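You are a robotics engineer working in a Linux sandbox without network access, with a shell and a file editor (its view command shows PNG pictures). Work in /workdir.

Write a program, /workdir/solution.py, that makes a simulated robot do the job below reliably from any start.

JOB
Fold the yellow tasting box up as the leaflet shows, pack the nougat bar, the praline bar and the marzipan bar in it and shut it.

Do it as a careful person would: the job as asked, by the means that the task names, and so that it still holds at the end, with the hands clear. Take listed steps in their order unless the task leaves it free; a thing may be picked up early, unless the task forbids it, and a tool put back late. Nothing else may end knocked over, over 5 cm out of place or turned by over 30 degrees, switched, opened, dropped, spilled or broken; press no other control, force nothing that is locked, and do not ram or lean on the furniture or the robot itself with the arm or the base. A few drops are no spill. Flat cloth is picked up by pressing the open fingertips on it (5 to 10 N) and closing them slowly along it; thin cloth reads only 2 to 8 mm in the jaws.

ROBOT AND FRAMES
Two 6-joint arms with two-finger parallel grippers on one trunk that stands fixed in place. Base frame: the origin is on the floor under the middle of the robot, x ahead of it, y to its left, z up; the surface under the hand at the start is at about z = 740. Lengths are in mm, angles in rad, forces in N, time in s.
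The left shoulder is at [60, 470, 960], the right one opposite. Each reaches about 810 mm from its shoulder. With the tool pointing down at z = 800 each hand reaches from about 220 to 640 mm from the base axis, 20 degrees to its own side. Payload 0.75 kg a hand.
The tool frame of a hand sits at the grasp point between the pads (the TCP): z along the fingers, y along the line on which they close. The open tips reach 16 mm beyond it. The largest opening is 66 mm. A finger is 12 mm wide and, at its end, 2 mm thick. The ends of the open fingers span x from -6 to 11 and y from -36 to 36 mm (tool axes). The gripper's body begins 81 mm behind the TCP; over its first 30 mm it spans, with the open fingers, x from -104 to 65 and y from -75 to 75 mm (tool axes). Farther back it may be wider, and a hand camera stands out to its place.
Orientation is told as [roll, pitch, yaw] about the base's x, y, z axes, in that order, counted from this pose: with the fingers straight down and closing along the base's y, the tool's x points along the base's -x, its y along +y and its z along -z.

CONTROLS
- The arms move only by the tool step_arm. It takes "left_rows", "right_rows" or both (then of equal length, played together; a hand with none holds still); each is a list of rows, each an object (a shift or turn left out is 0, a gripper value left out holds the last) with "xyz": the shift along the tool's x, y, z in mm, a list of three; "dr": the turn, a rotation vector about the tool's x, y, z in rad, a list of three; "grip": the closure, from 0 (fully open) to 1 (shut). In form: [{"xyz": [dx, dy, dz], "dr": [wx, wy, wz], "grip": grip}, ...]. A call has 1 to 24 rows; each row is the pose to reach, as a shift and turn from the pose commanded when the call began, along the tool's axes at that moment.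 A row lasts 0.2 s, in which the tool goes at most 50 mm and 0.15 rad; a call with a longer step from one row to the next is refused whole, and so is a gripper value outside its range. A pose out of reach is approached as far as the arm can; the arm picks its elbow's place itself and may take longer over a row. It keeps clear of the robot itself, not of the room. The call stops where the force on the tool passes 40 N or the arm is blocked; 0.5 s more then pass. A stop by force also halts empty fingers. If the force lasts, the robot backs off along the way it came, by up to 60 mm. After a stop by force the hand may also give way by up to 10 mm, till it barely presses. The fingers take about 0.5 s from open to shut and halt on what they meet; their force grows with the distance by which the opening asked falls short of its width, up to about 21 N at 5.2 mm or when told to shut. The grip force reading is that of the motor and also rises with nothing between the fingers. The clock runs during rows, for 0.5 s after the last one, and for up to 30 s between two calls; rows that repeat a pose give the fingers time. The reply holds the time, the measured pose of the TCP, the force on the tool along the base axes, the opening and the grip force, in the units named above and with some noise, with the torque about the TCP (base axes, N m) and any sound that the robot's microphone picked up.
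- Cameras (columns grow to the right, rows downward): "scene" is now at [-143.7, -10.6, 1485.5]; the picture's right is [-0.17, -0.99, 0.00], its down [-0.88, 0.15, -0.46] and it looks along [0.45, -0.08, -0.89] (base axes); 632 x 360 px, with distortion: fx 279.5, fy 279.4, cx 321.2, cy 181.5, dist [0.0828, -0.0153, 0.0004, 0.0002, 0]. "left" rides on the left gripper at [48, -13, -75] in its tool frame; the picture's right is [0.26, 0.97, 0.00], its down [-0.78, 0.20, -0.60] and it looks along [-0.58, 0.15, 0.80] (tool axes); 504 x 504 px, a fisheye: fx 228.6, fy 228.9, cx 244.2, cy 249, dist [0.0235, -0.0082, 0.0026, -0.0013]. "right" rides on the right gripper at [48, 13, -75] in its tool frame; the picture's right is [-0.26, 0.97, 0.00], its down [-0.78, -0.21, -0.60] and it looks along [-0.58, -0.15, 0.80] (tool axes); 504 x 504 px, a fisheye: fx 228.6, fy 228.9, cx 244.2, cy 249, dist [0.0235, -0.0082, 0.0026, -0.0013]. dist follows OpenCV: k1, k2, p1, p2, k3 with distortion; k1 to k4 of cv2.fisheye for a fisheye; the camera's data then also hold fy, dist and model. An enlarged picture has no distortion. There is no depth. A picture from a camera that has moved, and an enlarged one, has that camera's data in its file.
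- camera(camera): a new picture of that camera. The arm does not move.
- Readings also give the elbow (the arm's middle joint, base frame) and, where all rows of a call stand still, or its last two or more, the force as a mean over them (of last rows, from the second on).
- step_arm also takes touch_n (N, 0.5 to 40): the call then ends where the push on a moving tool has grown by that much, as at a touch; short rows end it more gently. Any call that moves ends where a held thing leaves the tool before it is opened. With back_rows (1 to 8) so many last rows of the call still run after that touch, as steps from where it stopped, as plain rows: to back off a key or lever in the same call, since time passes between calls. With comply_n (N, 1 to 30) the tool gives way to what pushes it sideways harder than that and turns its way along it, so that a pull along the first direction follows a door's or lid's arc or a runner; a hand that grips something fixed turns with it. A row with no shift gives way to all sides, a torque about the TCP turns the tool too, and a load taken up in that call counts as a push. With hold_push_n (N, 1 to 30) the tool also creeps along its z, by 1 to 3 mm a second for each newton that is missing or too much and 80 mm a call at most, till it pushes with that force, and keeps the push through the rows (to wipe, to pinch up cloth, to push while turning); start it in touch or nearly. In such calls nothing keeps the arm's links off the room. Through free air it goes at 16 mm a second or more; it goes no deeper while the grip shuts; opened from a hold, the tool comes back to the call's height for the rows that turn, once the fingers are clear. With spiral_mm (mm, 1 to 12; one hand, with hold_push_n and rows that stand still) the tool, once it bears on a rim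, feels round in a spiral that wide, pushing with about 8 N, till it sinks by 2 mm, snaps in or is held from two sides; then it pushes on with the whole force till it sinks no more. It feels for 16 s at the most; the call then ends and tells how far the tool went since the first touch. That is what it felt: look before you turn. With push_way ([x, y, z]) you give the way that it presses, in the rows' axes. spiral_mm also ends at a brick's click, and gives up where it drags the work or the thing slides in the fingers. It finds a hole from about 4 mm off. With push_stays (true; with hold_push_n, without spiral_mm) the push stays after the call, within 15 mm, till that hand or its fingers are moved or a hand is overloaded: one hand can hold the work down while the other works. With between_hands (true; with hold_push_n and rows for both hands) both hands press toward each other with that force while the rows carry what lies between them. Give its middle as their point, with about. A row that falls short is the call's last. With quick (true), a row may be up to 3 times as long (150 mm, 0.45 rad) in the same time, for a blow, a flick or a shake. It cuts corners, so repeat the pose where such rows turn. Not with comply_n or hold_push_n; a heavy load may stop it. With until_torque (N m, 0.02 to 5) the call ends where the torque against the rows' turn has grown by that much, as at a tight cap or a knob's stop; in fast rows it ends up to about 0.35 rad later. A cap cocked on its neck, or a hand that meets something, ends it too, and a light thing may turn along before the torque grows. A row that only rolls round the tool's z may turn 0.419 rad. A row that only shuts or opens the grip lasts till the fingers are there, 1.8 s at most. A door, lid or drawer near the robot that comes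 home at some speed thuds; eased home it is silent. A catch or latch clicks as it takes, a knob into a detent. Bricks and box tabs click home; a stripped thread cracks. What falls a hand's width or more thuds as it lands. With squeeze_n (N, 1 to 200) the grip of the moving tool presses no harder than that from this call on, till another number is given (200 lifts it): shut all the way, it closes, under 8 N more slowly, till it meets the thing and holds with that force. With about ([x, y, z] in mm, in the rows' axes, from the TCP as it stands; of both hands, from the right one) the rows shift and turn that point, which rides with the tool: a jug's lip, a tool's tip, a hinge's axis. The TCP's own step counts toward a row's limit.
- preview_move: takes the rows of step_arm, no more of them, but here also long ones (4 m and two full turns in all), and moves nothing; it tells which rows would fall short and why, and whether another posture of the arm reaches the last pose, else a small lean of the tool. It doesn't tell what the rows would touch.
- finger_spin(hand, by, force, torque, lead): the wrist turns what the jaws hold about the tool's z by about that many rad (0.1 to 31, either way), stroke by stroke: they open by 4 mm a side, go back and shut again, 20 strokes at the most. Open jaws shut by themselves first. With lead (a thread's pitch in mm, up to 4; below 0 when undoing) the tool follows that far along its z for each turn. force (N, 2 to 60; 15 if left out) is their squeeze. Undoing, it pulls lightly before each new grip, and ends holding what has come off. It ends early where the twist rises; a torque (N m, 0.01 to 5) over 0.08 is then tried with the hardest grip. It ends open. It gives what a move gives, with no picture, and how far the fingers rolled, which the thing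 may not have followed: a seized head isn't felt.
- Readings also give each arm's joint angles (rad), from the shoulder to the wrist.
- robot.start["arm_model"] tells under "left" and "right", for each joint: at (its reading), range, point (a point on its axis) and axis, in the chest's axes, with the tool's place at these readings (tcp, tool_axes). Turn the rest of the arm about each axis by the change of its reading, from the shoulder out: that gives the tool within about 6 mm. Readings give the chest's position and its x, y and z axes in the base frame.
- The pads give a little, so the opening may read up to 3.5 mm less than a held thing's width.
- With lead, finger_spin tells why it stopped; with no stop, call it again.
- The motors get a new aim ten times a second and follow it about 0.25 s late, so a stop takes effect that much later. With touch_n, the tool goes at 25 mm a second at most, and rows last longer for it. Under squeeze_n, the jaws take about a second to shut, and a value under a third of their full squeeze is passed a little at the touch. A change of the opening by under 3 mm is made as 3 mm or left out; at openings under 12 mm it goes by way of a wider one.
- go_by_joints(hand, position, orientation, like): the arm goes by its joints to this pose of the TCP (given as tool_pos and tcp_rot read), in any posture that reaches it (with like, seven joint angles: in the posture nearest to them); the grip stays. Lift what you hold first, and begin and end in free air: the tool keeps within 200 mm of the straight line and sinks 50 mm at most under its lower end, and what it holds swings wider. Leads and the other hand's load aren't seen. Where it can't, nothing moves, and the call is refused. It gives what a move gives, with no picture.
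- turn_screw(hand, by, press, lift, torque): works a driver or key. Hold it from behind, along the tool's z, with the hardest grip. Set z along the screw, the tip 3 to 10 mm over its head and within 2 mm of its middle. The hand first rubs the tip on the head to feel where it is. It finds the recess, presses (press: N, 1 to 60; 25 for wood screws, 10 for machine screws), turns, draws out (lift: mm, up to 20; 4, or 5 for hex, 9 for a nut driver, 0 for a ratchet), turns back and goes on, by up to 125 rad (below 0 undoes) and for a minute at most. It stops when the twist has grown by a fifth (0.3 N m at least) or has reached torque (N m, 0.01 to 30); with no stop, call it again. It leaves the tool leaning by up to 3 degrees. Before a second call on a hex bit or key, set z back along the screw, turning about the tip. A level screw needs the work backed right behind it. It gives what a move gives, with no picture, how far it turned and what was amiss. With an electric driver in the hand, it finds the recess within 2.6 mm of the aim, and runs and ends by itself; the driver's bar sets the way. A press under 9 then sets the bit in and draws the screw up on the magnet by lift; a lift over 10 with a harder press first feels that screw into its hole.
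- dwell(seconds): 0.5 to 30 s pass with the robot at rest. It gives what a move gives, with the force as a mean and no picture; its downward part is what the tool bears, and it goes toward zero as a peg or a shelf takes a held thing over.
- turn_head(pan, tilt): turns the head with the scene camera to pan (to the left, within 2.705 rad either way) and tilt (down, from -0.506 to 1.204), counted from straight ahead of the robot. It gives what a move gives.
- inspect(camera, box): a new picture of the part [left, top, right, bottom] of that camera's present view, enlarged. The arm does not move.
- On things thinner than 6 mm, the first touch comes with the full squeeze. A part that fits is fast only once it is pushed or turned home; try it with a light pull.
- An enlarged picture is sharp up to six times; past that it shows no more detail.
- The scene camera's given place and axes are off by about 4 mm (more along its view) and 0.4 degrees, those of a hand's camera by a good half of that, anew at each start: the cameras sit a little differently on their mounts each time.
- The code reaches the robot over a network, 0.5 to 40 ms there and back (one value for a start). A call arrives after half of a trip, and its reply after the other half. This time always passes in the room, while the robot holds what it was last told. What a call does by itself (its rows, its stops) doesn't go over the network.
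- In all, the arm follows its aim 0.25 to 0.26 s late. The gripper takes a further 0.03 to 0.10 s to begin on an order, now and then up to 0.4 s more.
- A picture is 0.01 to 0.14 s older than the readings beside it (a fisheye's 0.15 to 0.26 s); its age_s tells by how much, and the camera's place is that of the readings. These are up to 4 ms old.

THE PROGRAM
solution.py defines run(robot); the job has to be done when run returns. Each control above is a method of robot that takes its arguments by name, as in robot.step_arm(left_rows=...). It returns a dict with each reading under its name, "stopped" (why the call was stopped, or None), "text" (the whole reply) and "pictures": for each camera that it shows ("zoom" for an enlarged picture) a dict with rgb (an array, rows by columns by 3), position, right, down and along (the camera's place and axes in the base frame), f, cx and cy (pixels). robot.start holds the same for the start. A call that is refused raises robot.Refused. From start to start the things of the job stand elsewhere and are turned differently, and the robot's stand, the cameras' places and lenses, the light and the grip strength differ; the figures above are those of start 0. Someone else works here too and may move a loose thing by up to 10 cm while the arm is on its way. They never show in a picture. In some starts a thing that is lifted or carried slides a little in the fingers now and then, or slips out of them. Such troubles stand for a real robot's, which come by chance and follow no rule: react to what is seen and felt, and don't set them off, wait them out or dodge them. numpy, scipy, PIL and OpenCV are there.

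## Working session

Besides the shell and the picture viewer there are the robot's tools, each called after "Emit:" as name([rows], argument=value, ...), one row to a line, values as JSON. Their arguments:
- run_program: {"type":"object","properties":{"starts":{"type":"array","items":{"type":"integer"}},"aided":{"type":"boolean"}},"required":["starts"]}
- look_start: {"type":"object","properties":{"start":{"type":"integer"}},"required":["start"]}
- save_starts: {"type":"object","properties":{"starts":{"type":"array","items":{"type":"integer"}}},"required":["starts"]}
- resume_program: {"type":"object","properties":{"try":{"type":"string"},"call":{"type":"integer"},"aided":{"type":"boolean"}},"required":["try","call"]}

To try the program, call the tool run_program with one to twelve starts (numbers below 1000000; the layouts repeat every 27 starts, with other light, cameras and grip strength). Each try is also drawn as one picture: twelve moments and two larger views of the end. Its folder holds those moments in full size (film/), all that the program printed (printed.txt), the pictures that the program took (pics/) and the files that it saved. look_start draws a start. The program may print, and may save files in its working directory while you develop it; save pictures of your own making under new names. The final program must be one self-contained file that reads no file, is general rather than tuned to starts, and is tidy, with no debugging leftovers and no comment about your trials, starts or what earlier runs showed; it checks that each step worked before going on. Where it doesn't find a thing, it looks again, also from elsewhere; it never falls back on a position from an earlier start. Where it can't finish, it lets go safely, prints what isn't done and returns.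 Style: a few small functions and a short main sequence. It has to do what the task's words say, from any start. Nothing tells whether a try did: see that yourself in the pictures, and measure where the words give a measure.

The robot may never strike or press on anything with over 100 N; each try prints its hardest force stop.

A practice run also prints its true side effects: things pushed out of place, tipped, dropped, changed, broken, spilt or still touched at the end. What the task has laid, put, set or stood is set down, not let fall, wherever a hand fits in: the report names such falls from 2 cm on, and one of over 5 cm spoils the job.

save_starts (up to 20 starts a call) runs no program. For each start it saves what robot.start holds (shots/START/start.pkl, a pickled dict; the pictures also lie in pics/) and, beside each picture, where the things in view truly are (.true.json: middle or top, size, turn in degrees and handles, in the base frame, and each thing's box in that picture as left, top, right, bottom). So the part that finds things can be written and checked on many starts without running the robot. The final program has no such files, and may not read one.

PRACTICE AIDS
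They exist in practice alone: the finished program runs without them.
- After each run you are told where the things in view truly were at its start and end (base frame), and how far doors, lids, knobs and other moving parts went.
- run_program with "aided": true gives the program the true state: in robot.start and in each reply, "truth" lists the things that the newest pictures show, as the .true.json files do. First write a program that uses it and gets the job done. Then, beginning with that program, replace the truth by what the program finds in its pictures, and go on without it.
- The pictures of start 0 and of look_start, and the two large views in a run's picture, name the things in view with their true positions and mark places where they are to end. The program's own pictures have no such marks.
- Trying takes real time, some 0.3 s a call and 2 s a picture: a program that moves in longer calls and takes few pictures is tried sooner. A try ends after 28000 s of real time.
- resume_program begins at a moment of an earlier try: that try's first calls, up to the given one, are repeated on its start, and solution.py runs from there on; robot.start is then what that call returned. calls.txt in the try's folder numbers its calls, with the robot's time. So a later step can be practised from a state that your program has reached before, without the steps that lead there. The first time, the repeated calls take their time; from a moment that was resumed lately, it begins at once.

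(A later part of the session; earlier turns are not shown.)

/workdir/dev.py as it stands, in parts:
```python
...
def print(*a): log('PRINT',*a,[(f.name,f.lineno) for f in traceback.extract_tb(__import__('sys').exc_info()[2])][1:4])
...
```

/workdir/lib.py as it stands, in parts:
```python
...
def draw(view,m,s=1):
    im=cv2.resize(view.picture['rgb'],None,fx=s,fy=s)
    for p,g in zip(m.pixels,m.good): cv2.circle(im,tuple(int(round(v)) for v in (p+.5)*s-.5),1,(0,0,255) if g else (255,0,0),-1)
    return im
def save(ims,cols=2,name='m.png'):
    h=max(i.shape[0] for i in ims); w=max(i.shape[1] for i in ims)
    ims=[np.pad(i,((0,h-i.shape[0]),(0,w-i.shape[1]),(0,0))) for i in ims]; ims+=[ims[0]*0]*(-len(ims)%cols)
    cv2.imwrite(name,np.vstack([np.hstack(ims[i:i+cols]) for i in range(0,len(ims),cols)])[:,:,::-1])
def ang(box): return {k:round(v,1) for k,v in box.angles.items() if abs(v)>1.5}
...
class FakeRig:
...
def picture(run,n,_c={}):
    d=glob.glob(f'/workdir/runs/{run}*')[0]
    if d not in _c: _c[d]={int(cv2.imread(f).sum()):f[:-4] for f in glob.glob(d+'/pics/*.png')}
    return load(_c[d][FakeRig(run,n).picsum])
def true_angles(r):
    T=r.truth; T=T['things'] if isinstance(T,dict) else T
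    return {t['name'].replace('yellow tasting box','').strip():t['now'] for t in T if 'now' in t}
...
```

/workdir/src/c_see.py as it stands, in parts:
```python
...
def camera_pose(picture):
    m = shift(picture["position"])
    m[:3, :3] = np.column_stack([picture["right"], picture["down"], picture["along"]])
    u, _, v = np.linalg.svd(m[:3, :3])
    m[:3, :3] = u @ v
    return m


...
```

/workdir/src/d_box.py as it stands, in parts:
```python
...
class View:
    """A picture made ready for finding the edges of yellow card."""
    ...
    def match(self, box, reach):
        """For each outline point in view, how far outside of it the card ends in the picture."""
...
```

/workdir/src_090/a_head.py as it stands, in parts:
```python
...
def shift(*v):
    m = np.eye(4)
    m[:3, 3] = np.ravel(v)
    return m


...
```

```bash
cd /workdir && cat src/f_fold.py
```

```text
# ---------------------------------------------------------------- handling the box

def park(*arms):
    """Lifts the hands together and takes them out of the scene camera's way."""
    rig = arms[0].rig
    for _ in range(3):
        heights = np.array([arm.aim()[2, 3] - TABLE for arm in arms])
        lifts = np.clip(200 - heights, 0, max(0, 90 - heights.min()))
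        rig.play({arm: arm.line([arm.aim(), shift(lift * Z) @ arm.aim()], 120) for arm, lift in zip(arms, lifts)})
        if max(arm.lag() for arm in arms) < 25:
            break
        for arm in arms:
            arm.take_readings()
    rig.play({arm: arm.swing(hand_pose([300, -400 * arm.side, 980], -Z, Y)) for arm in arms})
    for arm in arms:
        if arm.unsure:
            arm.set_command()


def approach(arm, pose, gap):
    arm.travel(pose, gap, rest=1)
    look(arm)


def offset(box, goal):
    """How far the box is from a pose, in mm and in degrees."""
    return np.linalg.norm(goal[:2, 3] - box.pose[:2, 3]), np.degrees(rotvec(goal @ inv(box.pose))[2])


def shove(rig, goal):
    """Slides the flat blank to a pose under the fingertips of both hands, turning it 65 degrees at most."""
    box, arms = rig.box, (rig.left, rig.right)
    step = apply(goal, MIDDLE) - apply(box.pose, MIDDLE)
    angle = np.clip(offset(box, goal)[1], -65, 65) * (np.linalg.norm(step) < 80)
    ways = [box.pose] + [shift(step) @ box.pose @ spin(Z, a, MIDDLE) for a in np.linspace(0, angle, 5)]
    spots = np.mgrid[-65:66:13, -85:196:20, 2:3].reshape(3, -1).T
    points, tracks = np.array([apply(way, spots) for way in ways]), {}
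    for arm in arms:
        stretch = np.linalg.norm(points[..., :2] - [280, -550 * arm.side], axis=2)
        best = (stretch + 2 * np.maximum(abs(points[..., 0] - 390) - 80, 0)).max(0).argmin()
        tracks[arm] = [hand_pose(point, lean(23, 90 * arm.side), Y) for point in points[:, best]]
        approach(arm, shift(0, 0, 55) @ tracks[arm][0], 0)
        tracks[arm][0][:3, 3] = apply(box.pose, spots[best])
    rig.play({arm: arm.line([poses[0], poses[0]], forces=[0 * Z, -11 * Z]) for arm, poses in tracks.items()})
    for i in range(1, len(ways)):
        steps = {arm: poses[i][:3, 3] - poses[i - 1][:3, 3] for arm, poses in tracks.items()}
        count = int(max(np.linalg.norm(step) for step in steps.values()) / 14) + 1
        paths = {}
        for arm, poses in tracks.items():
            force = 2.5 * steps[arm] / (np.linalg.norm(steps[arm]) + 2) - 11 * Z
            paths[arm] = [arm.line([between(poses[i - 1], poses[i], (k + 1) / count)], forces=force)[-1] for k in range(count)]
        rig.play(paths)
    box.pose = ways[-1]


def take_box(rig):
    """Pinches the locked front wall or, before that, a side; gives the arm."""
    box = rig.box
    if box.locked:
        arm, grip = rig.right, hand_pose([0, -58, 17], -Z - 0.2 * X, -Y)
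    else:
        arm = rig.left if box.angles["left side"] > 60 else rig.right
        grip = hand_pose([84 * arm.side, -25, 19], lean(8, 90 + 90 * arm.side), -X)
    approach(arm, shift(70 * Z) @ box.pose @ grip, 36)
    arm.move(box.pose @ grip)
    arm.jaws(0, rows=6, squeeze_n=8)
    require(1 < arm.gap() < 13, "the wall is not in the hand")
    return arm


def draw_box(arm, goal):
    """Slides the box that the hand has taken to a pose."""
    box = arm.rig.box
    arm.move(*[between(box.pose, goal, t) @ inv(box.pose) @ arm.aim() for t in np.linspace(0, 1, 6)], speed=60)
    arm.settle()
    box.pose = goal


def release(arm):
    arm.jaws(arm.gap() + 22, squeeze_n=200)
    arm.rise(80)


def slide(rig, goal):
    """Moves the box on the table, by a wall if one is up."""
    if rig.box.angles["right side"] < 60:
        return shove(rig, goal)
    arm = take_box(rig)
    draw_box(arm, goal)
    release(arm)


def hold(arm, x, y, tilt=30, force=17):
    """Presses the box onto the table with the shut fingertips."""
    at = arm.rig.box.hands(lean(tilt, 90 + 90 * arm.side), -X)
    approach(arm, at(x, y, 65), 0)
    arm.move(at(x, y, 12), at(x, y, 2))
    arm.press(-force * Z)


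class Finger:
    """The outer finger of an open hand, placed by its tip's distance out from a crease and its height."""

    def __init__(self, arm, name, tilt=48, along=0):
        point, axis = crease(name)
        self.arm, self.box, self.tilt = arm, arm.rig.box, tilt
        self.origin, self.out = point * [1, 1, 0] + along * axis, np.cross(Z, axis)
        self.flip = -1 if self.out[0] > 0.5 else 1

    def part(self, gap=66):
        return (gap / 2 + 0.5) * self.flip * Y

    def at(self, distance, height, gap=66):
        along = -self.vector(90 - self.tilt)
        return self.box.hands(along, self.flip * self.out, self.part(gap))(self.origin + distance * self.out + height * Z)

    def place(self):
        """The tip's distance and height as they are."""
        tip = apply(inv(self.box.pose) @ self.arm.pose(), self.part()) - self.origin
        return tip @ self.out, tip[2]

    def vector(self, degrees):
        return np.cos(np.radians(degrees)) * self.out + np.sin(np.radians(degrees)) * Z

    def behind(self, degrees, radius, gap=66):
        """The pose in which the tip touches the back of a panel that is folded so far."""
        point = radius * self.vector(degrees) + CARD / 2 * (Z + self.vector(degrees - 90))
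        return self.at(point @ self.out, point[2], gap)

    def move(self, poses, forces=((0, 0, 0),), speed=50):
        """Goes through the poses, pushing with forces that are given in the box's frame."""
        self.arm.move(*poses, forces=[self.box.way(force) for force in forces], part=self.part(), speed=speed)

    def land(self, distance):
        """Comes down close over the table and looks."""
        self.arm.travel(self.at(distance + 3, 55), 66)
        self.arm.move(self.at(distance, 13), rest=1)
        look(self.arm)

    def slide_under(self, start, end):
        self.move([self.at(start, 2), self.at(end, 2)])
        self.arm.settle()

    def pry(self, edge, lever, angles):
        """Lifts flat card by the tip's friction on its edge, round a hinge that is `lever` away."""
        self.land(edge + 10)
        self.move([self.at(edge + 6.5, 1)])
        self.move([self.at(edge + 5, -3), self.at(edge, -3)], [-2 * Z, -2 * Z - 3 * self.out], 25)
        self.move([self.at(edge, 5)], [-3 * self.out], 6)
        require(self.place()[0] < edge + 4, "the finger has not reached the card")
        arc = [(lever - 1) * self.vector(a) for a in angles]
        self.move([self.at(edge - lever + p @ self.out, 1 + p[2]) for p in arc],
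                  [0.7 * self.vector(a + 90) - 3 * self.vector(a) for a in angles], 60)

    def sweep(self, top, radius, seconds):
        """Bends the panel that lies on the finger to `top` degrees and holds it there, so that it keeps a bend."""
        for force in 4, 7, 10, 13:
            self.move([self.at(radius - 4, 15)], [force * Z])
            if self.place()[1] > 11:
                break
        self.arm.track([self.at(radius - 4, 14, gap) for gap in (52, 38, 24)], 3 * Z, (52, 38, 24))
        self.arm.track([self.behind(a, radius, 24) for a in [*range(55, top - 8, 15), top, top]])
        self.arm.rig.call("dwell", seconds=seconds)
        self.arm.move(self.at(-5, radius + 5, 24), self.at(12, 44, 24), self.at(40, 62, 24))


# ---------------------------------------------------------------- folding

# Where the box stands for the steps: with its lid away from the robot, or to the left.
MID, NEAR, ACROSS = on_table(395, 0, -90), on_table(365, 0, -90), on_table(385, -55)
FAR = on_table(425, 0, -90)  # here a hand fits between the robot and the flat front wall
# While the jaws roll the front wall: the inner fingertip's y and z in the box's frame, its push along both, the opening.
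ROLL = np.array([(-78, 58, 0, 0, 44), (-60, 61, 0.8, 0, 44), (-47, 56, 1.2, -1.5, 44), (-39, 46, 0.8, -3, 44),
                 (-36, 36, 0, -5, 44), (-36, 28, 0, -6, 44), (-37, 26, -0.3, -5, 33), (-38, 20, -0.5, -4, 30),
                 (-38, 12, 0, -3, 29)])
# The angles of the back wall, the lid and the hand, and how far up the lid it pushes.
CLOSING = [(55, 5, 50, 70), (78, 12, 50, 65), (88, 32, 45, 60), (90, 50, 36, 57), (90, 60, 29, 56), (90, 66, 28, 60)]


def fold_side(rig, arm):
    """Folds up the side by that arm. The flat blank is first tipped up, which lets the fingers under."""
    other, name = rig.other(arm), arm.name + " side"
    finger = Finger(arm, name)
    if rig.box.angles[other.name + " side"] < 40:
        hold(other, -103 * arm.side, 0, 18, 13)
        lifter = Finger(arm, name, 18)
        lifter.pry(37, 200, [*range(4, 52, 6), 52, *range(46, 12, -6)])
        lifter.move([lifter.at(55, 55)])
        arm.travel(finger.at(55, 55))
        finger.move([finger.at(50, 10)], speed=80)
        finger.slide_under(48, 24)
        at = rig.box.hands(lean(25, 90 - 90 * arm.side), -X)
        other.rise(35)
        other.move(at(-38 * arm.side, 20, 35), at(-38 * arm.side, 20, 2))
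        other.press(-17 * Z)
        rig.box.angles.update({name: 9, other.name + " side": 15})
        look(arm, 8)
    else:
        hold(other, -38 * arm.side, 20)
        finger.land(50)
        finger.slide_under(48, 24)
    finger.sweep(141, 27, 15)


def fold_ear(rig, arm, end):
    """Pinches an ear from above and twists it far in; end is -1 at the front and 1 at the back."""
    box, side, name = rig.box, arm.name + " side", f"{arm.name} {'front' if end < 0 else 'back'} ear"

    def at(angle, flip, height=99):
        point = [arm.side * height, end * (92 - 0.21 * (height - 99)), CARD / 2]
        return (box.frames()[side] @ spin(crease(name)[1], angle, crease(name)[0])
                @ hand_pose(point, [-arm.side, 0.21 * end, 0], flip * Z))

    def twists(first, last, flip):
        return [a for a in np.linspace(first, last, 40) if leeway(solve(arm.side, at(a, flip)) - arm.error) > 0.05]

    hold(rig.other(arm), -38 * arm.side, -20 * end)
    flip = max((1, -1), key=lambda f: len(twists(0, 165, f)))
    require(len(twists(0, 165, flip)) > 35, f"the {name} is out of reach")
    angles = twists(box.angles[name], 165, flip)
    approach(arm, at(angles[0], flip, 140), 30)
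    arm.move(at(angles[0], flip))
    arm.jaws(0, squeeze_n=200)
    require(1 < arm.gap() < 6, f"the {name} is not in the hand")
    box.angles.update({side: 86, name: 84})
    arm.move(*[at(a, flip) for a in np.linspace(angles[0], angles[-1], 9)[1:]], speed=100, rest=10)
    box.angles[side] = 90
    arm.move(*[at(a, flip) for a in np.linspace(angles[-1], 88, 5)[1:]], speed=100)
    arm.jaws(20)
    arm.move(at(88, flip, 150))
    box.angles[side] = 83


def raise_front(rig):
    """Lifts the box by a side to get a finger under the front wall, and bends that up."""
    left, finger = take_box(rig), Finger(rig.right, "front wall", 18, 12)
    draw_box(left, FAR)
    finger.land(88)
    held = left.aim()
    left.move(shift(25 * Z) @ held)
    finger.move([finger.at(84, 5)])
    finger.tilt = 46
    finger.slide_under(67, 66)
    left.move(shift(6 * Z) @ held)
    release(left)
    hold(left, -38, 22)
    finger.tilt = 33
    arc = ((8, 55), (16, 38), (35, 29), (55, 27), (75, 27), (97, 27))
    finger.move([finger.behind(*step) for step in arc],
                [2.2 * finger.vector(a + 90) - np.cos(np.radians(a)) * finger.out for a, _ in arc])
    rig.call("dwell", seconds=1)
    finger.move([finger.at(20, 25), finger.at(62, 22)], speed=80)
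    rig.box.angles.update({"front wall": 48, "wall top": 5})


def face_front(rig, name, most):
    """Measures the front wall and another crease with the right hand's camera, which sees them from the end."""
    rig.right.travel(rig.box.hands(-Z - 0.36 * X, -Y)(45, -40, 100), 40, rest=1)
    look(rig.right, ranges={"front wall": range(20, 95, 2), name: range(0, most, 8)})


def bend_inner_wall(rig):
    """Pinches the inner wall and bends it inward; unbent, its crease is too stiff to be rolled."""
    box, right = rig.box, rig.right

    def at(wall, inner, reach=6):
        point = [45, -61.5, CARD / 2] + 37 * lean(90 + wall, -90) + reach * lean(90 + inner, -90)
        return box.hands(lean(90 - max(inner, 65), 90) - 0.36 * X, -Y)(point)

    hold(rig.left, -38, 22)
    face_front(rig, "wall top", 70)
    if box.angles["wall top"] < 30:
        angles = box.angles["front wall"], box.angles["front wall"] + box.angles["wall top"]
        right.move(shift(20 * Z) @ at(*angles, 65), at(*angles, 60), at(*angles))
        right.settle()
        right.jaws(0, squeeze_n=200)
        require(1 < right.gap() < 6, "the inner wall is not in the hand")
        right.move(at(45, 85), at(40, 105), at(36, 124), forces=[-5 * Z, -8 * Z, -8 * Z], speed=50, rest=10)
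        right.move(at(48, 100))
        right.jaws(30)
        right.move(at(48, 100, 60))
        box.angles.update({"front wall": 43, "wall top": 49})
        face_front(rig, "wall top", 70)
    require(box.angles["wall top"] >= 30, "the inner wall does not stay bent")


def hold_front(arm, x=0, y=-49, heading=90):
    """Lays the broad side of the shut fingers on the front wall, with the tips beyond it."""
    at = arm.rig.box.hands(lean(62, heading), -lean(90, heading))
    approach(arm, at([x, y, 80] - 30 * lean(90, heading)), 0)
    arm.move(at(x, y, 52), at(x, y, 42))
    arm.settle()


def roll_front(rig):
    """Rolls the inner wall over the ears between the jaws, and keeps it pinched."""
    box, right, at = rig.box, rig.right, rig.box.hands(-Z - 0.2 * X, -Y)
    hold(rig.left, -38, 22)
    face_front(rig, "inner wall", 125)
    if box.angles["front wall"] < 75:
        right.move(at(45, -132, 95), at(45, -129, 58), gaps=44)
        right.track([at(45, y - gap / 2, z) for y, z, _, _, gap in ROLL], [box.way(0, *f) for f in ROLL[:, 2:4]], ROLL[:, 4])
    else:
        right.move(at(45, -54, 60), at(45, -54, 12))
    for _ in range(3):
        right.move(at(45, -54, 9), at(45, -57, 9), gaps=[22, 0], rest=6)
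        if right.gap() < 10.5:
            break
    require(6 < right.gap() < 18, "the inner wall has not come down")
    box.angles.update({**LOCKED, "wall top": 70, "inner wall": 110})


def lock_front(rig):
    """While the right hand pinches the rolled wall, the left presses on it till its tabs click."""
    box, left, clicks = rig.box, rig.left, rig.clicks
    roll_front(rig)
    left.move(left.aim(), left.aim() @ shift(-70 * Z), shift(0, 90, 20) @ left.aim() @ shift(-70 * Z), speed=120)
    left.travel(box.hands(lean(62, 12), -X)(-170, -70, 85))
    hold_front(left, -52, -45, 12)
    for force, squeeze in (10, 8), (14, 8), (2, 200), (14, 200), (18, 4):
        rig.right.jaws(0, squeeze_n=squeeze)
        left.press(box.way(0, force / 12, -force))
        if rig.clicks > clicks:
            break
    require(rig.clicks > clicks, "the tabs have not clicked")
    box.angles.update(LOCKED)
    box.locked = True
    rig.right.jaws(36, squeeze_n=200)


def bend_on_lid(rig, arm, name, top, spot, heading):
    """Bends a wing or the flap, while the other hand has rocked the box onto its lid and presses that down."""
    box, other, finger = rig.box, rig.other(arm), Finger(arm, name)
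    at = box.hands(lean(33, heading), lean(90, heading) * (1 if heading > 135 else -1))

    def arc(first, last):
        return [at(apply(spin(X, a, crease("back wall")[0]), [*spot, 2])) for a in np.linspace(first, last, 5)]

    finger.land(84)
    approach(other, arc(70, 13)[0], 0)
    other.move(*arc(70, 13), speed=50)
    finger.move([finger.at(30, 13), finger.at(12, 4)])
    arm.settle()
    other.move(*arc(13, 0), speed=50)
    other.press(-14 * Z)
    box.lid_down, box.angles[name] = True, max(box.angles[name], 24)
    look(arm, 10)
    finger.move([finger.at(14, 1)], [-Z])
    finger.sweep(top, 22, 5)
    other.move(*arc(0, 70), speed=50)


def on_lid(wall, lid, reach=85, off=0):
    """A point on the lid's outer face and the way to push there, both in the box's frame."""
    shape = Box(np.eye(4))
    shape.angles.update({"back wall": wall, "lid": lid})
    frame = shape.frames()["lid"]
    return apply(frame, [0, 99.7 + reach, -off]), frame[:3, 2]


def raise_back(rig):
    """Tips the tray to get the left hand under the lid, and pushes the back wall upright by the lid."""
    box, left, right, at = rig.box, rig.left, take_box(rig), rig.box.hands(lean(50, -90), Y)
    points, ways = zip(*[on_lid(wall, wall / 20, 70) for wall in (30, 45, 60, 75, 88)])
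    approach(left, at(0, 270, 90), 0)
    held = right.aim()
    right.move(box.pose @ spin(X, 14, -63 * Y) @ inv(box.pose) @ held)
    left.move(at(0, 260, 20), at(0, 218, 20))
    right.move(held)
    right.jaws(0, squeeze_n=200)
    right.press(box.way(0, 2, -10))
    left.move(at(0, 195, 25), *[at(p) for p in points], forces=[0 * Z] + [2 * box.way(w) for w in ways], speed=70, rest=5)
    left.move(*[at(p) for p in points[:1:-1]], at(on_lid(45, 0, off=35)[0]), at(0, 240, 120))
    box.angles.update({"back wall": 45, "lid": 3})
    release(right)


def shut_lid(rig):
    """The left hand brings the lid over and backs the box; the right guides the flap in behind the front wall."""
    box, left, right = rig.box, rig.left, rig.right
    guide = box.hands(lean(24, 90), Y, 1.7 * Y)

    def pusher(wall, lid, tilt, reach, off=0):
        return box.hands(lean(tilt, -90), Y, -33 * Y)(on_lid(wall, lid, reach, off)[0])

    def push(steps, wall, lid):
        left.move(*[pusher(*step) for step in steps], part=-33 * Y, speed=60, rest=1,
                  forces=[2.5 * box.way(on_lid(*step[:2])[1]) for step in steps])
        box.angles.update({"back wall": wall, "lid": lid})

    hold_front(right)
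    right.press(box.way(0, 4, -14))
    approach(left, box.hands(lean(50, -90), Y)(0, 270, 90), 66)
    left.move(pusher(30, 0, 50, 130, 15), pusher(35, 0, 50, 75, 10))
    push(CLOSING[:3], 87, 35)
    look(left)
    push(CLOSING[3:], 90, 67)
    right.move(right.aim(), shift(10 * Z) @ right.aim() @ shift(-40 * Z), shift(box.way(0, -95, 80)) @ right.aim())
    right.travel(guide(0, -150, 90))
    right.move(guide(0, -92, 47), rest=1)
    look(right)
    right.track([guide(0, y, 47) for y in (-80, -62, -53, -47, -46)], [box.way(0, f, 0) for f in (0, 1, 2, 2, 2)])
    start = left.aim()
    left.move(shift(-16 * Z) @ start, forces=box.way(0, -3, -6), speed=30)
    right.move(guide(0, -60, 49), speed=8)
    right.move(guide(0, -90, 70))
    left.move(shift(-21 * Z) @ start, forces=box.way(0, -1, -7), rest=10)
    box.angles.update({"back wall": 88, "lid": 93, "lid flap": 86})
```

```bash
cd /workdir && cat src/g_bars.py src/h_main.py; cat dev.py e.py mk.sh
```

```text
# ---------------------------------------------------------------- the bars

def locate_bar(rig, name):
    """Looks for a bar with the scene camera, then closer, then with the hands' cameras."""
    for y, half in (0, 640), (0, 250), (-350, 330), (350, 330):
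        bar = find_bar(scene_view(rig, (450, y, TABLE), half), name)
        if bar is not None:
            return bar
    for arm in rig.right, rig.left:
        for y in 400, 150:
            arm.travel(hand_pose([440, -y * arm.side, 950], -Z, Y), 66, rest=1)
            bar = find_bar(hand_view(arm), name, rise=3)
            park(arm)
            if bar is not None:
                return bar
    raise Trouble(f"the {name} bar is not found")


def plan_carry(rig, bar, goals):
    """The arm, grip and goal with which a bar is carried most upright, or None."""
    leans = [(pitch, roll) for pitch in (0, -12, 12, -24, 24, -36, 36, -48, 48) for roll in (0, -8, 8, -16, 16)]
    for pitch, roll in sorted(leans, key=lambda a: abs(a[0]) + 2.5 * abs(a[1])):
        plans = []
        for arm in rig.left, rig.right:
            for goal in goals if bar[1, 3] * arm.side < 60 else ():
                for flip in 1, -1:
                    grip = shift(11 * Z) @ spin(X, pitch) @ spin(Y, roll) @ hand_pose(0 * Z, -Z, flip * X)
                    poses = [bar, shift(75 * Z) @ bar, goal] + [shift(45 * Z) @ between(bar, goal, t / 9) for t in range(10)]
                    joints = np.array([solve(arm.side, pose @ grip) for pose in poses])
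                    if leeway(joints) > 0.08:
                        plans.append((np.abs(joints[:, 5]).max() + np.ptp(joints[:, 5]), arm, grip, goal))
        if plans:
            return min(plans, key=lambda plan: plan[0])[1:]
    return None


def holding(arm):
    return 28 < arm.gap() < 42


def pick(arm, name, bar, grip):
    """Takes a bar gently and lifts it a little; gives the pose in which it lay."""
    arm.travel(shift(75 * Z) @ bar @ grip, 66)
    for height in 75, 30:
        arm.move(shift(height * Z) @ bar @ grip, rest=1)
        seen = find_bar(hand_view(arm), name, bar[:2, 3], 30, rise=20)
        require(seen is not None and abs(seen[:3, 0] @ bar[:3, 0]) > 0.95, f"the {name} bar has been moved")
        bar = seen if seen[:3, 0] @ bar[:3, 0] > 0 else seen @ spin(Z, 180)
    arm.move(bar @ grip, speed=50)
    arm.settle()
    arm.jaws(0, rows=8, squeeze_n=5)
    require(holding(arm), f"the {name} bar is not in the hand")
    arm.move(shift(26 * Z) @ bar @ grip, speed=50)
    return bar


def put_down(arm, pose):
    arm.move(pose, speed=40, rest=1)
    arm.jaws(42, squeeze_n=200)
    arm.rise()


def put_aside(rig, name, bar, spot):
    plan = plan_carry(rig, bar, [spot @ spin(Z, yaw) for yaw in range(0, 360, 30)])
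    require(plan, f"the {name} bar is out of reach")
    arm, grip, goal = plan
    goal = shift(0, 0, pick(arm, name, bar, grip)[2, 3] - TABLE) @ goal @ grip
    arm.move(shift(26 * Z) @ goal)
    put_down(arm, goal)


def put_in(rig, name, bar, slot):
    """Carries a bar low to the box's side, over the wall and into its place; a far one is first brought nearer."""
    box = rig.box
    plan = plan_carry(rig, bar, [box.pose @ shift(slot, 3, CARD) @ spin(Z, yaw) for yaw in (0, 180)])
    if not plan:
        near = apply(box.pose, [170 * np.sign(slot or -bar[1, 3]), 0, 0])
        return put_aside(rig, name, bar, free_spot(scene_view(rig), near))
    arm, grip, goal = plan
    place = inv(box.pose) @ goal @ grip
    beside = shift(135 * arm.side - slot, 0, 0) @ place
    pick(arm, name, bar, grip)
    arm.move(box.pose @ shift(23 * Z) @ beside, rest=1)
    try:
        look(arm)
        require(holding(arm), f"the {name} bar has slipped out")
    except Trouble:
        put_down(arm, shift(-26 * Z) @ arm.aim())
        raise
    arm.move(box.pose @ shift(44 * Z) @ beside)
    arm.settle()
    arm.move(box.pose @ shift(44 * Z) @ place, box.pose @ shift(22 * Z) @ place)
    arm.settle()
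    put_down(arm, box.pose @ place)


def packed(box, bar):
    return (np.abs(apply(inv(box.pose) @ bar, BAR)[:, :2] - [0, 3]) < [72, 48]).all()


# ---------------------------------------------------------------- the job

def find_box(rig):
    for arm in rig.arms:
        picture = rig.robot.start["pictures"][arm.name]
        arm.mount = find_mount(picture, inv(arm.read_pose()) @ camera_pose(picture), arm.gap())
    park(*rig.arms)
    rig.play({arm: arm.swing(hand_pose([400, -140 * arm.side, 900], lean(20, 90 * arm.side), Y)) for arm in rig.arms})
    rig.feel_friction()
    park(*rig.arms)
    rig.call("turn_head", pan=0, tilt=0.9)
    rig.scene = rig.call("camera", camera="scene")["pictures"]["scene"]
    rig.box = Box(on_table(450, 0))
    search_box(scene_view(rig), rig.box)
    survey(rig)


def let_go(rig):
    """Eases off, opens the jaws that may hold something and draws the hands back along their fingers."""
    for arm in rig.arms:
        with suppress(Trouble):
            arm.move(arm.pose())
            arm.jaws((arm.gap() + 26) * (arm.gap() > 1.5), squeeze_n=200)
    for arm in rig.arms:
        with suppress(Trouble):
            arm.move(shift(15 * Z) @ arm.aim() @ shift(-30 * Z))


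def attempt(rig, action, *arguments):
    """Runs an action, takes the hands away and tells whether it ran to its end."""
    try:
        action(rig, *arguments)
        return True
    except Trouble as why:
        print(f"{action.__name__}: {why}")
        let_go(rig)
        return False
    finally:
        rig.box.lid_down = False
        park(*rig.arms)


def set_out(rig, goal, slack=10):
    """Brings the box to within so many mm of a pose on the table."""
    for _ in range(8):
        distance, angle = offset(rig.box, goal)
        if distance < slack and abs(angle) < 0.4 * slack:
            return
        attempt(rig, slide, goal)
        survey(rig)
    raise Trouble("the box cannot be brought into place")


def persist(rig, action, *arguments, ranges=None, done=lambda: True):
    """Repeats an action until it has run through and the box, measured anew, shows it done."""
    for _ in range(4):
        finished = attempt(rig, action, *arguments)
        survey(rig, ranges)
        if finished and done():
            return
    raise Trouble(f"{action.__name__} has failed four times")


def fold(rig, name, least, action, *arguments):
    """Persists until a crease stays folded by at least so many degrees."""
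    persist(rig, action, *arguments, ranges={name: range(0, 116, 3)}, done=lambda: rig.box.angles[name] >= least)


def clear_table(rig):
    """Puts aside the bars that lie where the box will be worked on."""
    for name in WRAPPERS:
        for _ in range(5):
            bar = locate_bar(rig, name)
            if not in_the_way(*apply(bar, BAR).T[:2]).any():
                break
            attempt(rig, put_aside, name, bar, free_spot(scene_view(rig), bar[:3, 3], in_the_way))
        else:
            raise Trouble(f"the {name} bar cannot be put aside")


def pack(rig):
    bars = {name: locate_bar(rig, name) for name in WRAPPERS}
    slots = dict(zip(sorted(bars, key=lambda name: bars[name][1, 3]), (45, 0, -45)))
    for name, bar in bars.items():
        for _ in range(6):
            attempt(rig, put_in, name, bar, slots[name])
            survey(rig)
            bar = locate_bar(rig, name)
            if packed(rig.box, bar):
                break
        else:
            raise Trouble(f"the {name} bar is not in the box")


def lay_out(rig):
    clear_table(rig)
    set_out(rig, MID)
    clear_table(rig)


def fold_sides(rig):
    for arm in rig.right, rig.left:
        fold(rig, arm.name + " side", 76, fold_side, arm)


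def fold_ears(rig):
    for arm in rig.left, rig.right:
        for end, name in (-1, "front"), (1, "back"):
            fold(rig, f"{arm.name} {name} ear", 75, fold_ear, arm, end)


def fold_front(rig):
    fold(rig, "front wall", 30, raise_front)
    persist(rig, bend_inner_wall)
    persist(rig, lock_front)


def fold_back(rig):
    clear_table(rig)
    set_out(rig, ACROSS)
    fold(rig, "back wall", 35, raise_back)


def fold_lid(rig):
    set_out(rig, ACROSS, 20)
    fold(rig, "lid flap", 40, bend_on_lid, rig.left, "lid flap", 95, (0, 162), 90)
    set_out(rig, NEAR)
    fold(rig, "left lid wing", 82, bend_on_lid, rig.left, "left lid wing", 155, (30, 156), 180)
    fold(rig, "right lid wing", 82, bend_on_lid, rig.right, "right lid wing", 155, (20, 160), 22)


def fill(rig):
    set_out(rig, NEAR)
    pack(rig)


def shut(rig):
    set_out(rig, ACROSS)
    persist(rig, shut_lid, ranges={"back wall": range(40, 91, 5), "lid": range(15, 101, 5)},
            done=lambda: rig.box.angles["lid"] >= 85)


STEPS = find_box, lay_out, fold_sides, fold_ears, fold_front, fold_back, fold_lid, fill, shut


def run(robot):
    rig = Rig(robot)
    for number, step in enumerate(STEPS):
        try:
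            step(rig)
        except Trouble as why:
            let_go(rig)
            with suppress(Trouble):
                park(*rig.arms)
            print(f"Stopped: {why}. Not done: {', '.join(s.__name__.replace('_', ' ') for s in STEPS[number:])}.")
            return
    print("The box is folded, packed and shut.")

# ---------------------------------------------------------------- DEV ONLY
import pickle, copy, time, traceback
np.set_printoptions(precision=1,suppress=True,linewidth=200)
_L=open('log.txt','w'); _S={}; _N=[0]; _T0=time.time()
def log(*a): _L.write(f'#{_N[0]} '+' '.join(str(x) for x in a)+'\n'); _L.flush()
_call=Rig.call
def _c(self,control,**k):
    r=_call(self,control,**k); _N[0]+=1
    if r.get('pictures'): self.picsum=int(list(r['pictures'].values())[0]['rgb'].sum())
    if control=='dwell' and 'truth' in self.robot.start: _keep(self); peek(self)
    if 'truth' in r and r.get('pictures'): self.truth=r['truth']
    for l in r['text'].split('\n'):
        if any(w in l for w in('sound','heard','short','click','clear')): log('TXT',l)
    _keep(self)
    return r
Rig.call=_c
def _keep(rig):
    st={k:v for k,v in rig.__dict__.items() if k not in('robot','left','right','arms','reply','view')}
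    if st.get('scene'): st['scene']={k:v for k,v in st['scene'].items() if k!='rgb'}
    if isinstance(st.get('box'),Box): st['box']=dict(st['box'].__dict__)
    _S[_N[0]]=copy.deepcopy((st,[{k:v for k,v in a.__dict__.items() if k!='rig'} for a in(rig.left,rig.right)],{k:v for k,v in rig.reply.items() if k not in('pictures','truth')}))
def mark(rig,tag=''):
    _keep(rig); log('MARK',tag,'t',rig.reply['time_s'],'real',int(time.time()-_T0))
def resume(robot,run,n):
    import glob
    st,arms,reply=pickle.load(open(glob.glob(f'/workdir/runs/{run}*/state.pkl')[0],'rb'))[n]
    rig=Rig.__new__(Rig); rig.lift=0; rig.__dict__.update(st); rig.robot=robot; rig.reply=reply; _N[0]=n
    if isinstance(st.get('box'),dict): rig.box=Box.__new__(Box); rig.box.lid_down=False; rig.box.locked=st['box']['angles']['inner wall']>75; rig.box.__dict__.update(st['box'])
    for nm,d in zip(('left','right'),arms):
        a=Arm.__new__(Arm); a.__dict__.update(d); a.rig=rig; setattr(rig,nm,a); a.__dict__.setdefault('strain',np.zeros(6)); a.__dict__.setdefault('opening',a.gap())
        if 'unsure' not in d: a.unsure=True; a.friction=FRICTION.copy()
    rig.arms=rig.left,rig.right
    return rig
def truth(rig,tag=''):
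    T=getattr(rig,'truth',None) or rig.robot.start.get('truth')
    if T is None: return
    if isinstance(T,dict): T=T['things']
    o=[];A={}
    for t in T:
        n=t['name'].replace('yellow tasting box','').strip()
        if n=='': o.append(f"{t['centre'][0]:.0f},{t['centre'][1]:.0f},{t['yaw']:.0f}"+(f" tilt {t['tilt']}" if t['tilt'] else '')); A['box']=t
        elif 'now' in t:
            A[n]=t['now']
            if abs(t['now'])>1.5: o.append(f"{short(n)}={t['now']:.0f}")
    log('  TRUE',tag,' '.join(o)); return A
def show(arm,B,tag='',part=(0,0,0)):
    log(tag,arm.name,'at',apply(inv(B)@arm.pose(),part),'aim',apply(inv(B)@arm.aim(),part),'gap',arm.gap())
def zoom(rig,p,w=70):
    if not hasattr(rig,'P'): rig.P={k:v for k,v in rig.call('camera',camera='scene')['pictures']['scene'].items() if k!='rgb'}
    P=rig.P; d=np.array(p)-P['position']; z=d@P['along']
    u,v=P['cx']+P['f']*(d@P['right'])/z, P['cy']+P['f']*(d@P['down'])/z
    return rig.call('inspect',camera='scene',box=[u-w,v-w*.57,u+w,v+w*.57])['pictures']['zoom']
_run=run
def run(robot):
    try: experiment(robot)
    except Exception: log('EXC',[(f.name,f.lineno) for f in traceback.extract_tb(__import__('sys').exc_info()[2])][1:],repr(__import__('sys').exc_info()[1])[:300])
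    pickle.dump(_S,open('state.pkl','wb'))

def short(n): return {'right side':'RS','left side':'LS','lid':'lid','lid flap':'flap'}.get(n) or ''.join(w[0] for w in n.split()).upper()
def state(box): return f"{box.pose[0,3]:.0f},{box.pose[1,3]:.0f},{np.degrees(np.arctan2(box.pose[1,0],box.pose[0,0])):.0f} "+' '.join(f'{short(k)}={v:.0f}' for k,v in box.angles.items() if abs(v)>3)
def overlay(view,m):
    im=view.picture['rgb'].copy()
    for p,g in zip(m.pixels,m.good): cv2.circle(im,tuple(int(round(v)) for v in p),1,(0,0,255) if g else (255,0,0),-1)
    cv2.imwrite(f'v{_N[0]:03d}.jpg',im[:,:,::-1])
def adopt(rig):
    A=truth(rig)
    for k,v in A.items():
        if k in rig.box.angles: rig.box.angles[k]=v

def tbars(rig):
    T=rig.truth; T=T['things'] if isinstance(T,dict) else T
    return ' '.join(f"{t['name'][:3]}({t['centre'][0]:.0f},{t['centre'][1]:.0f},{t['centre'][2]:.0f},{t['yaw']:.0f}{',tilt%d'%t['tilt'] if t['tilt'] else ''})" for t in T if 'bar' in t['name'])
def diff(rig):
    T=getattr(rig,'truth',None)
    if T is None: return state(rig.box)
    T=T['things'] if isinstance(T,dict) else T; o=[]; box=rig.box
    for t in T:
        n=t['name'].replace('yellow tasting box','').strip()
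        if n=='': o.append(f"{t['centre'][0]:.0f},{t['centre'][1]:.0f},{t['yaw']:.0f}"+(f" tilt{t['tilt']}" if t['tilt'] else '')+f" d({box.pose[0,3]-t['centre'][0]:.0f},{box.pose[1,3]-t['centre'][1]:.0f},{(np.degrees(np.arctan2(box.pose[1,0],box.pose[0,0]))-t['yaw']+180)%360-180:.0f})")
        elif 'now' in t and n in box.angles:
            a,b=t['now'],box.angles[n]; last=_last.get(n,0)
            if abs(a-b)>6: o.append(f"{short(n)}={a:.0f}/{b:.0f}")
            elif abs(a-last)>3: o.append(f"{short(n)}={a:.0f}")
            else: continue
            _last[n]=a
    return ' '.join(o)
_last={}; _q=[]
_agrees=View.agrees
def _ag(view,box):
    ok=_agrees(view,box); a=view.misfit(box)/((view.shape(box)&view.card).sum()+1); _q.append(f'{a:.2f}'+'!'*(not ok)); _q.append(view)
    if a>0.12 or not ok: pickle.dump((view.picture,view.pose,dict(box.__dict__)),open(f'bad{_N[0]}.pkl','wb'))
    return ok
View.agrees=_ag
def _flush(rig,tag):
    r=[x for x in _q[::2]]; v=_q[-1] if _q else None; _q.clear()
    if v is not None:
        try:
            m=v.match(rig.box,3); m.good=m.found&(np.abs(m.misses)<1.5); overlay(v,m)
        except Trouble: pass
    log(tag,*r,diff(rig)); _keep(rig)
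_look=look
def look(arm,*a,**k):
    p=arm.pose(); _keep(arm.rig); _S[-_N[0]-1]=_S[_N[0]]
    try: _look(arm,*a,**k)
    finally: _flush(arm.rig,f' look {arm.name[0]} {(arm.pose()-p)[:3,3].round().astype(int).tolist()}'.replace(', ',','))
_survey=survey
def survey(rig,*a):
    try: _survey(rig,*a)
    finally: _flush(rig,' survey')
_attempt=attempt
FAILS=[2]
def attempt(rig,action,*a):
    assert FAILS[0]>0,'too many failures'
    log(action.__name__,*[getattr(x,'name',x) for x in a if not isinstance(x,np.ndarray)]); _near[0]=(999,''); ok=_attempt(rig,action,*a)
    if _near[0][0]<15: log('  peek NEAR',*_near[0])
    FAILS[0]-=not ok
    return ok
_print=print
def print(*a): log('PRINT',*a,[(f.name,f.lineno) for f in traceback.extract_tb(__import__('sys').exc_info()[2])][1:4])
_locate=locate_bar
def locate_bar(rig,name):
    b=_locate(rig,name)
    if name=='nougat' or hasattr(rig,'verbose'): log(' bar',name,b[:2,3].round(),tbars(rig) if hasattr(rig,'truth') else '')
    return b
def peek(rig,tag=''):
    rig.call('camera',camera='scene'); log('  peek',tag,diff(rig))
def steps(rig,a,b):
    for i in range(a,b): STEPS[i](rig); mark(rig,f'after {i} {STEPS[i].__name__}')
def where_from(robot,*runs):
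    import glob
    for r in runs:
        for f in glob.glob(f'/workdir/runs/{r}*/state.pkl'):
            for n,(st,arms,reply) in pickle.load(open(f,'rb')).items():
                if reply['time_s']==robot.start['time_s'] and np.allclose(reply['left_tool_pos'],robot.start['left_tool_pos'],atol=.3): best=(f.split('/')[3],n)
    return resume(robot,*best)

def tip(arm,part=(0,0,0)): return str(apply(inv(arm.rig.box.pose)@arm.pose(),part).round().astype(int).tolist()).replace(' ','')
_hold=hold
def hold(arm,*a,**k): _hold(arm,*a,**k); log('  held',a[:2],tip(arm))
def ftip(f):
    p=apply(inv(f.box.pose)@f.arm.pose(),f.part(f.arm.gap()))-f.origin; q=apply(inv(f.box.pose)@f.arm.aim(),f.part(f.arm.opening))-f.origin
    return f'({p@f.out:.0f},{p[2]:.0f}) aim ({q@f.out:.0f},{q[2]:.0f})'
VERB=[0]
_fm=Finger.move
def _fmove(self,*a,**k):
    _fm(self,*a,**k)
    if VERB[0]: log('   f',ftip(self))
Finger.move=_fmove

def _boxes(g):
    b=[((-20,-75,-126),(20,75,-90)),((20,-30,-125),(65,30,-85)),((-107,-25,-130),(-20,25,-97)),((-122,-25,-172),(-20,25,-130)),((-30,-35,-240),(30,35,-126))]
    for w,t,z0,z1 in (9,6,-20,0),(17,15,-45,-20),(26,24,-90,-45):
        b+=[((-w,g/2,z0),(w,g/2+t,z1)),((-w,-g/2-t,z0),(w,-g/2,z1))]
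    return np.array(b,float)
_G=np.mgrid[0:1:5j,0:1:7j,0:1:3j].reshape(3,-1).T
def clearance(a,ga,b,gb):
    best=(999,'')
    for (p,gp),(q,gq),fl in ((a,ga),(b,gb),1),((b,gb),(a,ga),-1):
        A,B=_boxes(gp),_boxes(gq); P=apply(inv(q)@p,A[:,None,0]+_G*(A[:,None,1]-A[:,None,0]))
        d=np.maximum(B[:,0]-P[:,:,None],P[:,:,None]-B[:,1]); d=(np.linalg.norm(np.maximum(d,0),axis=-1)+np.minimum(d.max(-1),0)).min(1)
        i,j=np.unravel_index(d.argmin(),d.shape); N=['rail','cam','dummy','dummy2','wrist']+['finger']*6
        best=min(best,(int(d.min()),'-'.join([N[i],N[j]][::fl])))
    return best
_play=Rig.play; _near=[(999,'')]
def _p(self,paths,*a,**k):
    for i in range(0,max(len(p) for p in paths.values())+1,2):
        v=[]
        for arm in self.arms:
            q,_,g=paths[arm][min(i,len(paths[arm])-1)] if arm in paths else (arm.goal,0,arm.opening)
            v+=[links(arm.side,q+arm.error)[-1],g]
        if np.linalg.norm(v[0][:3,3]-v[2][:3,3])<320: _near[0]=min(_near[0],(*clearance(*v),_N[0]))
    _play(self,paths,*a,**k)
Rig.play=_p
def experiment(robot):
    VERB[0]=1; FAILS[0]=7; steps(Rig(robot),0,9)
#!/bin/sh
cd /workdir; cat src/*.py dev.py $EXTRA e.py > solution.py; python3 chk.py
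```

```bash
cd /workdir && cat t11.py; cat lib.py; cat sm.py; cat last.sh; ls runs | tail -12
```

```text
from lib import *
from multiprocessing import Pool
import t10
def one(a):
    run,n,act=a; P=picture(run,n); r=FakeRig(run,n); v=View(P,shift(r.lift*Z)@camera_pose(P)); box=r.box
    shape, m = v.shape(box), v.match(box, 5)
    spots, good = tuple(np.int32(m.pixels.round()).T[::-1]), m.found & (np.abs(m.misses) < 2.5)
    free = widen(~shape, 13)[spots] & (good | ~widen(v.hidden & ~fill_gaps(v.card, 15), 9)[spots])
    a,b=good[free].sum() / (free.sum() + 1),v.misfit(box) / ((shape & v.card).sum() + 1)
    return round(a-1.5*b,2),round(a,2),round(b,2),run,n,act
J=[(d[5:],n,act) for d in sorted(glob.glob(f'runs/{sys.argv[1]}*')) for n,act in looks(d,t10.A+['slide'],'survey')]
with Pool(2) as p: print(len(J),*sorted(p.map(one,J))[:8],sep='\n')
import glob,json,pickle,sys,copy,time
for _f in sorted(glob.glob('/workdir/src/*.py')): exec(compile(open(_f).read(),_f,'exec'))
np.set_printoptions(precision=1,suppress=True,linewidth=200)
def load(f):
    P=json.load(open(f+'.json')); P['rgb']=cv2.imread(f+'.png')[:,:,::-1].copy(); return P
def draw(view,m,s=1):
    im=cv2.resize(view.picture['rgb'],None,fx=s,fy=s)
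    for p,g in zip(m.pixels,m.good): cv2.circle(im,tuple(int(round(v)) for v in (p+.5)*s-.5),1,(0,0,255) if g else (255,0,0),-1)
    return im
def save(ims,cols=2,name='m.png'):
    h=max(i.shape[0] for i in ims); w=max(i.shape[1] for i in ims)
    ims=[np.pad(i,((0,h-i.shape[0]),(0,w-i.shape[1]),(0,0))) for i in ims]; ims+=[ims[0]*0]*(-len(ims)%cols)
    cv2.imwrite(name,np.vstack([np.hstack(ims[i:i+cols]) for i in range(0,len(ims),cols)])[:,:,::-1])
def ang(box): return {k:round(v,1) for k,v in box.angles.items() if abs(v)>1.5}
def where(m): return np.array([m[0,3],m[1,3],np.degrees(np.arctan2(m[1,0],m[0,0]))])
class FakeRig:
    def __init__(s,run,n):
        st,arms,s.reply=pickle.load(open(glob.glob(f'/workdir/runs/{run}*/state.pkl')[0],'rb'))[n]
        s.__dict__.update(st)
        if isinstance(st.get('box'),dict): s.box=Box.__new__(Box); s.box.lid_down=False; s.box.locked=st['box']['angles']['inner wall']>75; s.box.__dict__.update(st['box'])
        for nm,d in zip(('left','right'),arms):
            a=Arm.__new__(Arm); a.__dict__.update(d); a.rig=s; setattr(s,nm,a)
def picture(run,n,_c={}):
    d=glob.glob(f'/workdir/runs/{run}*')[0]
    if d not in _c: _c[d]={int(cv2.imread(f).sum()):f[:-4] for f in glob.glob(d+'/pics/*.png')}
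    return load(_c[d][FakeRig(run,n).picsum])
def true_angles(r):
    T=r.truth; T=T['things'] if isinstance(T,dict) else T
    return {t['name'].replace('yellow tasting box','').strip():t['now'] for t in T if 'now' in t}
def looks(d,acts,kind):
    act=None
    for l in open(d+'/log.txt'):
        w=l.split()
        if len(w)>1 and not l.split(' ',1)[1].startswith(' ') and w[1] not in('TXT','PRINT','MARK'): act=w[1]
        if act in acts and ' '.join(w[1:3]).startswith(kind): yield int(w[0][1:]),act
import sys,glob,re
AB=dict(put_aside='aside',fold_side='side',fold_ear='ear',pry_front='pry',raise_front='raise',bend_inner_wall='bend',lock_front='lock',slide='slide',start_back='startb',bend_on_lid='onlid',raise_back='back',put_in='in',shut_lid='shut')
for d in sorted(glob.glob(f'runs/{sys.argv[1]}*'),key=lambda s:int(s.split('start')[1])):
    o=[]; act=None
    for l in open(d+'/log.txt'):
        w=l.split()
        if len(w)<2: continue
        if w[1] in AB or w[1]=='shove':
            act=w; o.append(f"{w[0]}{AB.get(w[1],w[1])}")
            s='L' if 'left' in w else 'R'
            key=dict(fold_side=s+'S',fold_ear=s+('F' if '-1' in w else 'B')+'E',pry_front='WT',raise_front='FW',bend_inner_wall='WT',lock_front='FW',start_back='BW',bend_on_lid='flap' if 'flap' in w else s+'LW',raise_back='BW',shut_lid='lid').get(w[1])
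        elif w[1]=='survey' and act:
            m=re.search(rf' {key}=(\S+)',l); 
            if m: o[-1]+='='+m[1]
            if len(w)>2 and '!' in w[2] and act[1]!='slide': o[-1]+=f'(mis{w[2]})'
        elif w[1]=='PRINT': o[-1]+=' <<'+re.sub(r"\(the readings.*?one|a move fell short: |the force on the tool passed its limit|[']",'',l.split(':',1)[-1]).strip()[:130]+'>>'
        elif w[1]=='EXC': o.append('\n   '+w[0]+' EXC '+l.strip()[-150:])
        elif w[1]=='TXT' and 'click' not in l: o[-1]+=' {'+' '.join(w[2:])[:60]+'}'
        elif w[1]=='MARK' and 'shut' in l: o.append('DONE '+w[0])
    print(d[5:],*o)
#!/bin/sh
# last.sh RUN [from-call] [to-call]: logs of all starts of a run
cd /workdir; for r in runs/$1*; do echo; echo "== $r"; awk -v n=${2:-0} -v m=${3:-9999} '{c=substr($1,2)+0; if (c>=n && c<=m) print}' $r/log.txt | sed -E 's/ d\(-?[0-4],-?[0-4],-?[0-2]\)//; s/  +/ /g' | awk '{ if ($2=="f") printf " %s/%s", $3,$5; else if ($2=="look"||$2=="held"||$2=="peek"||$2=="survey") { $1=""; printf " |%s",$0 } else printf "\n%s",$0}' | cut -c1-${W:-420}; done
089_start0
089_start1
089_start2
089_start3
089_start5
089_start6
090_start0
090_start1
090_start2
090_start3
090_start5
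090_start6
```

```bash
cd /workdir && cat > t12.py <<'E'
from lib import *
ims=[]
for run,n in ('090_start2',635),('090_start5',578):
    P=picture(run,n); r=FakeRig(run,n); v=View(P,shift(r.lift*Z)@camera_pose(P)); box=r.box
    m=v.match(box,5); m.good=m.found&(np.abs(m.misses)<2.5)
    print(ang(box),{k:round(x) for k,x in true_angles(r).items()})
    ims.append(draw(v,m))
save(ims)
E
python3 t12.py; python3 t11.py 090
```

```text
{'front wall': np.float64(78.3), 'wall top': np.float64(81.2), 'inner wall': np.float64(100.0), 'back wall': np.float64(36.1), 'lid': np.float64(26.7), 'lid flap': np.float64(58.4), 'right side': np.float64(89.4), 'right front ear': np.float64(80.0), 'right back ear': np.float64(85.4), 'right lid wing': np.float64(86.5), 'left side': np.float64(87.5), 'left front ear': np.float64(85.3), 'left back ear': np.float64(84.6), 'left lid wing': np.float64(89.8)} {'lid flap': 59, 'wall top': 88, 'left front ear': 89, 'front wall': 89, 'inner wall': 91, 'left lid wing': 92, 'lid': 20, 'left side': 90, 'right lid wing': 92}
{'front wall': np.float64(77.5), 'wall top': np.float64(81.3), 'inner wall': np.float64(100.9), 'back wall': np.float64(37.1), 'lid': np.float64(28.5), 'lid flap': np.float64(55.4), 'right side': np.float64(89.3), 'right front ear': np.float64(81.7), 'right back ear': np.float64(87.1), 'right lid wing': np.float64(89.2), 'left side': np.float64(86.6), 'left front ear': np.float64(84.6), 'left back ear': np.float64(89.3), 'left lid wing': np.float64(89.4)} {'lid flap': 57, 'wall top': 86, 'left front ear': 89, 'front wall': 89, 'inner wall': 92, 'left lid wing': 97, 'lid': 21, 'left side': 89, 'right lid wing': 94, 'right side': 89}
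168
(np.float64(0.47), np.float64(0.66), np.float64(0.13), '090_start2', 635, 'slide_tray')
(np.float64(0.48), np.float64(0.66), np.float64(0.12), '090_start5', 578, 'slide_tray')
(np.float64(0.57), np.float64(0.66), np.float64(0.07), '090_start3', 423, 'slide_tray')
(np.float64(0.61), np.float64(0.71), np.float64(0.07), '090_start2', 532, 'raise_back')
(np.float64(0.64), np.float64(0.79), np.float64(0.1), '090_start3', 631, 'slide_tray')
(np.float64(0.64), np.float64(0.81), np.float64(0.11), '090_start1', 587, 'slide_tray')
(np.float64(0.67), np.float64(0.75), np.float64(0.05), '090_start2', 663, 'shut_lid')
(np.float64(0.69), np.float64(0.78), np.float64(0.06), '090_start3', 659, 'shut_lid')
```

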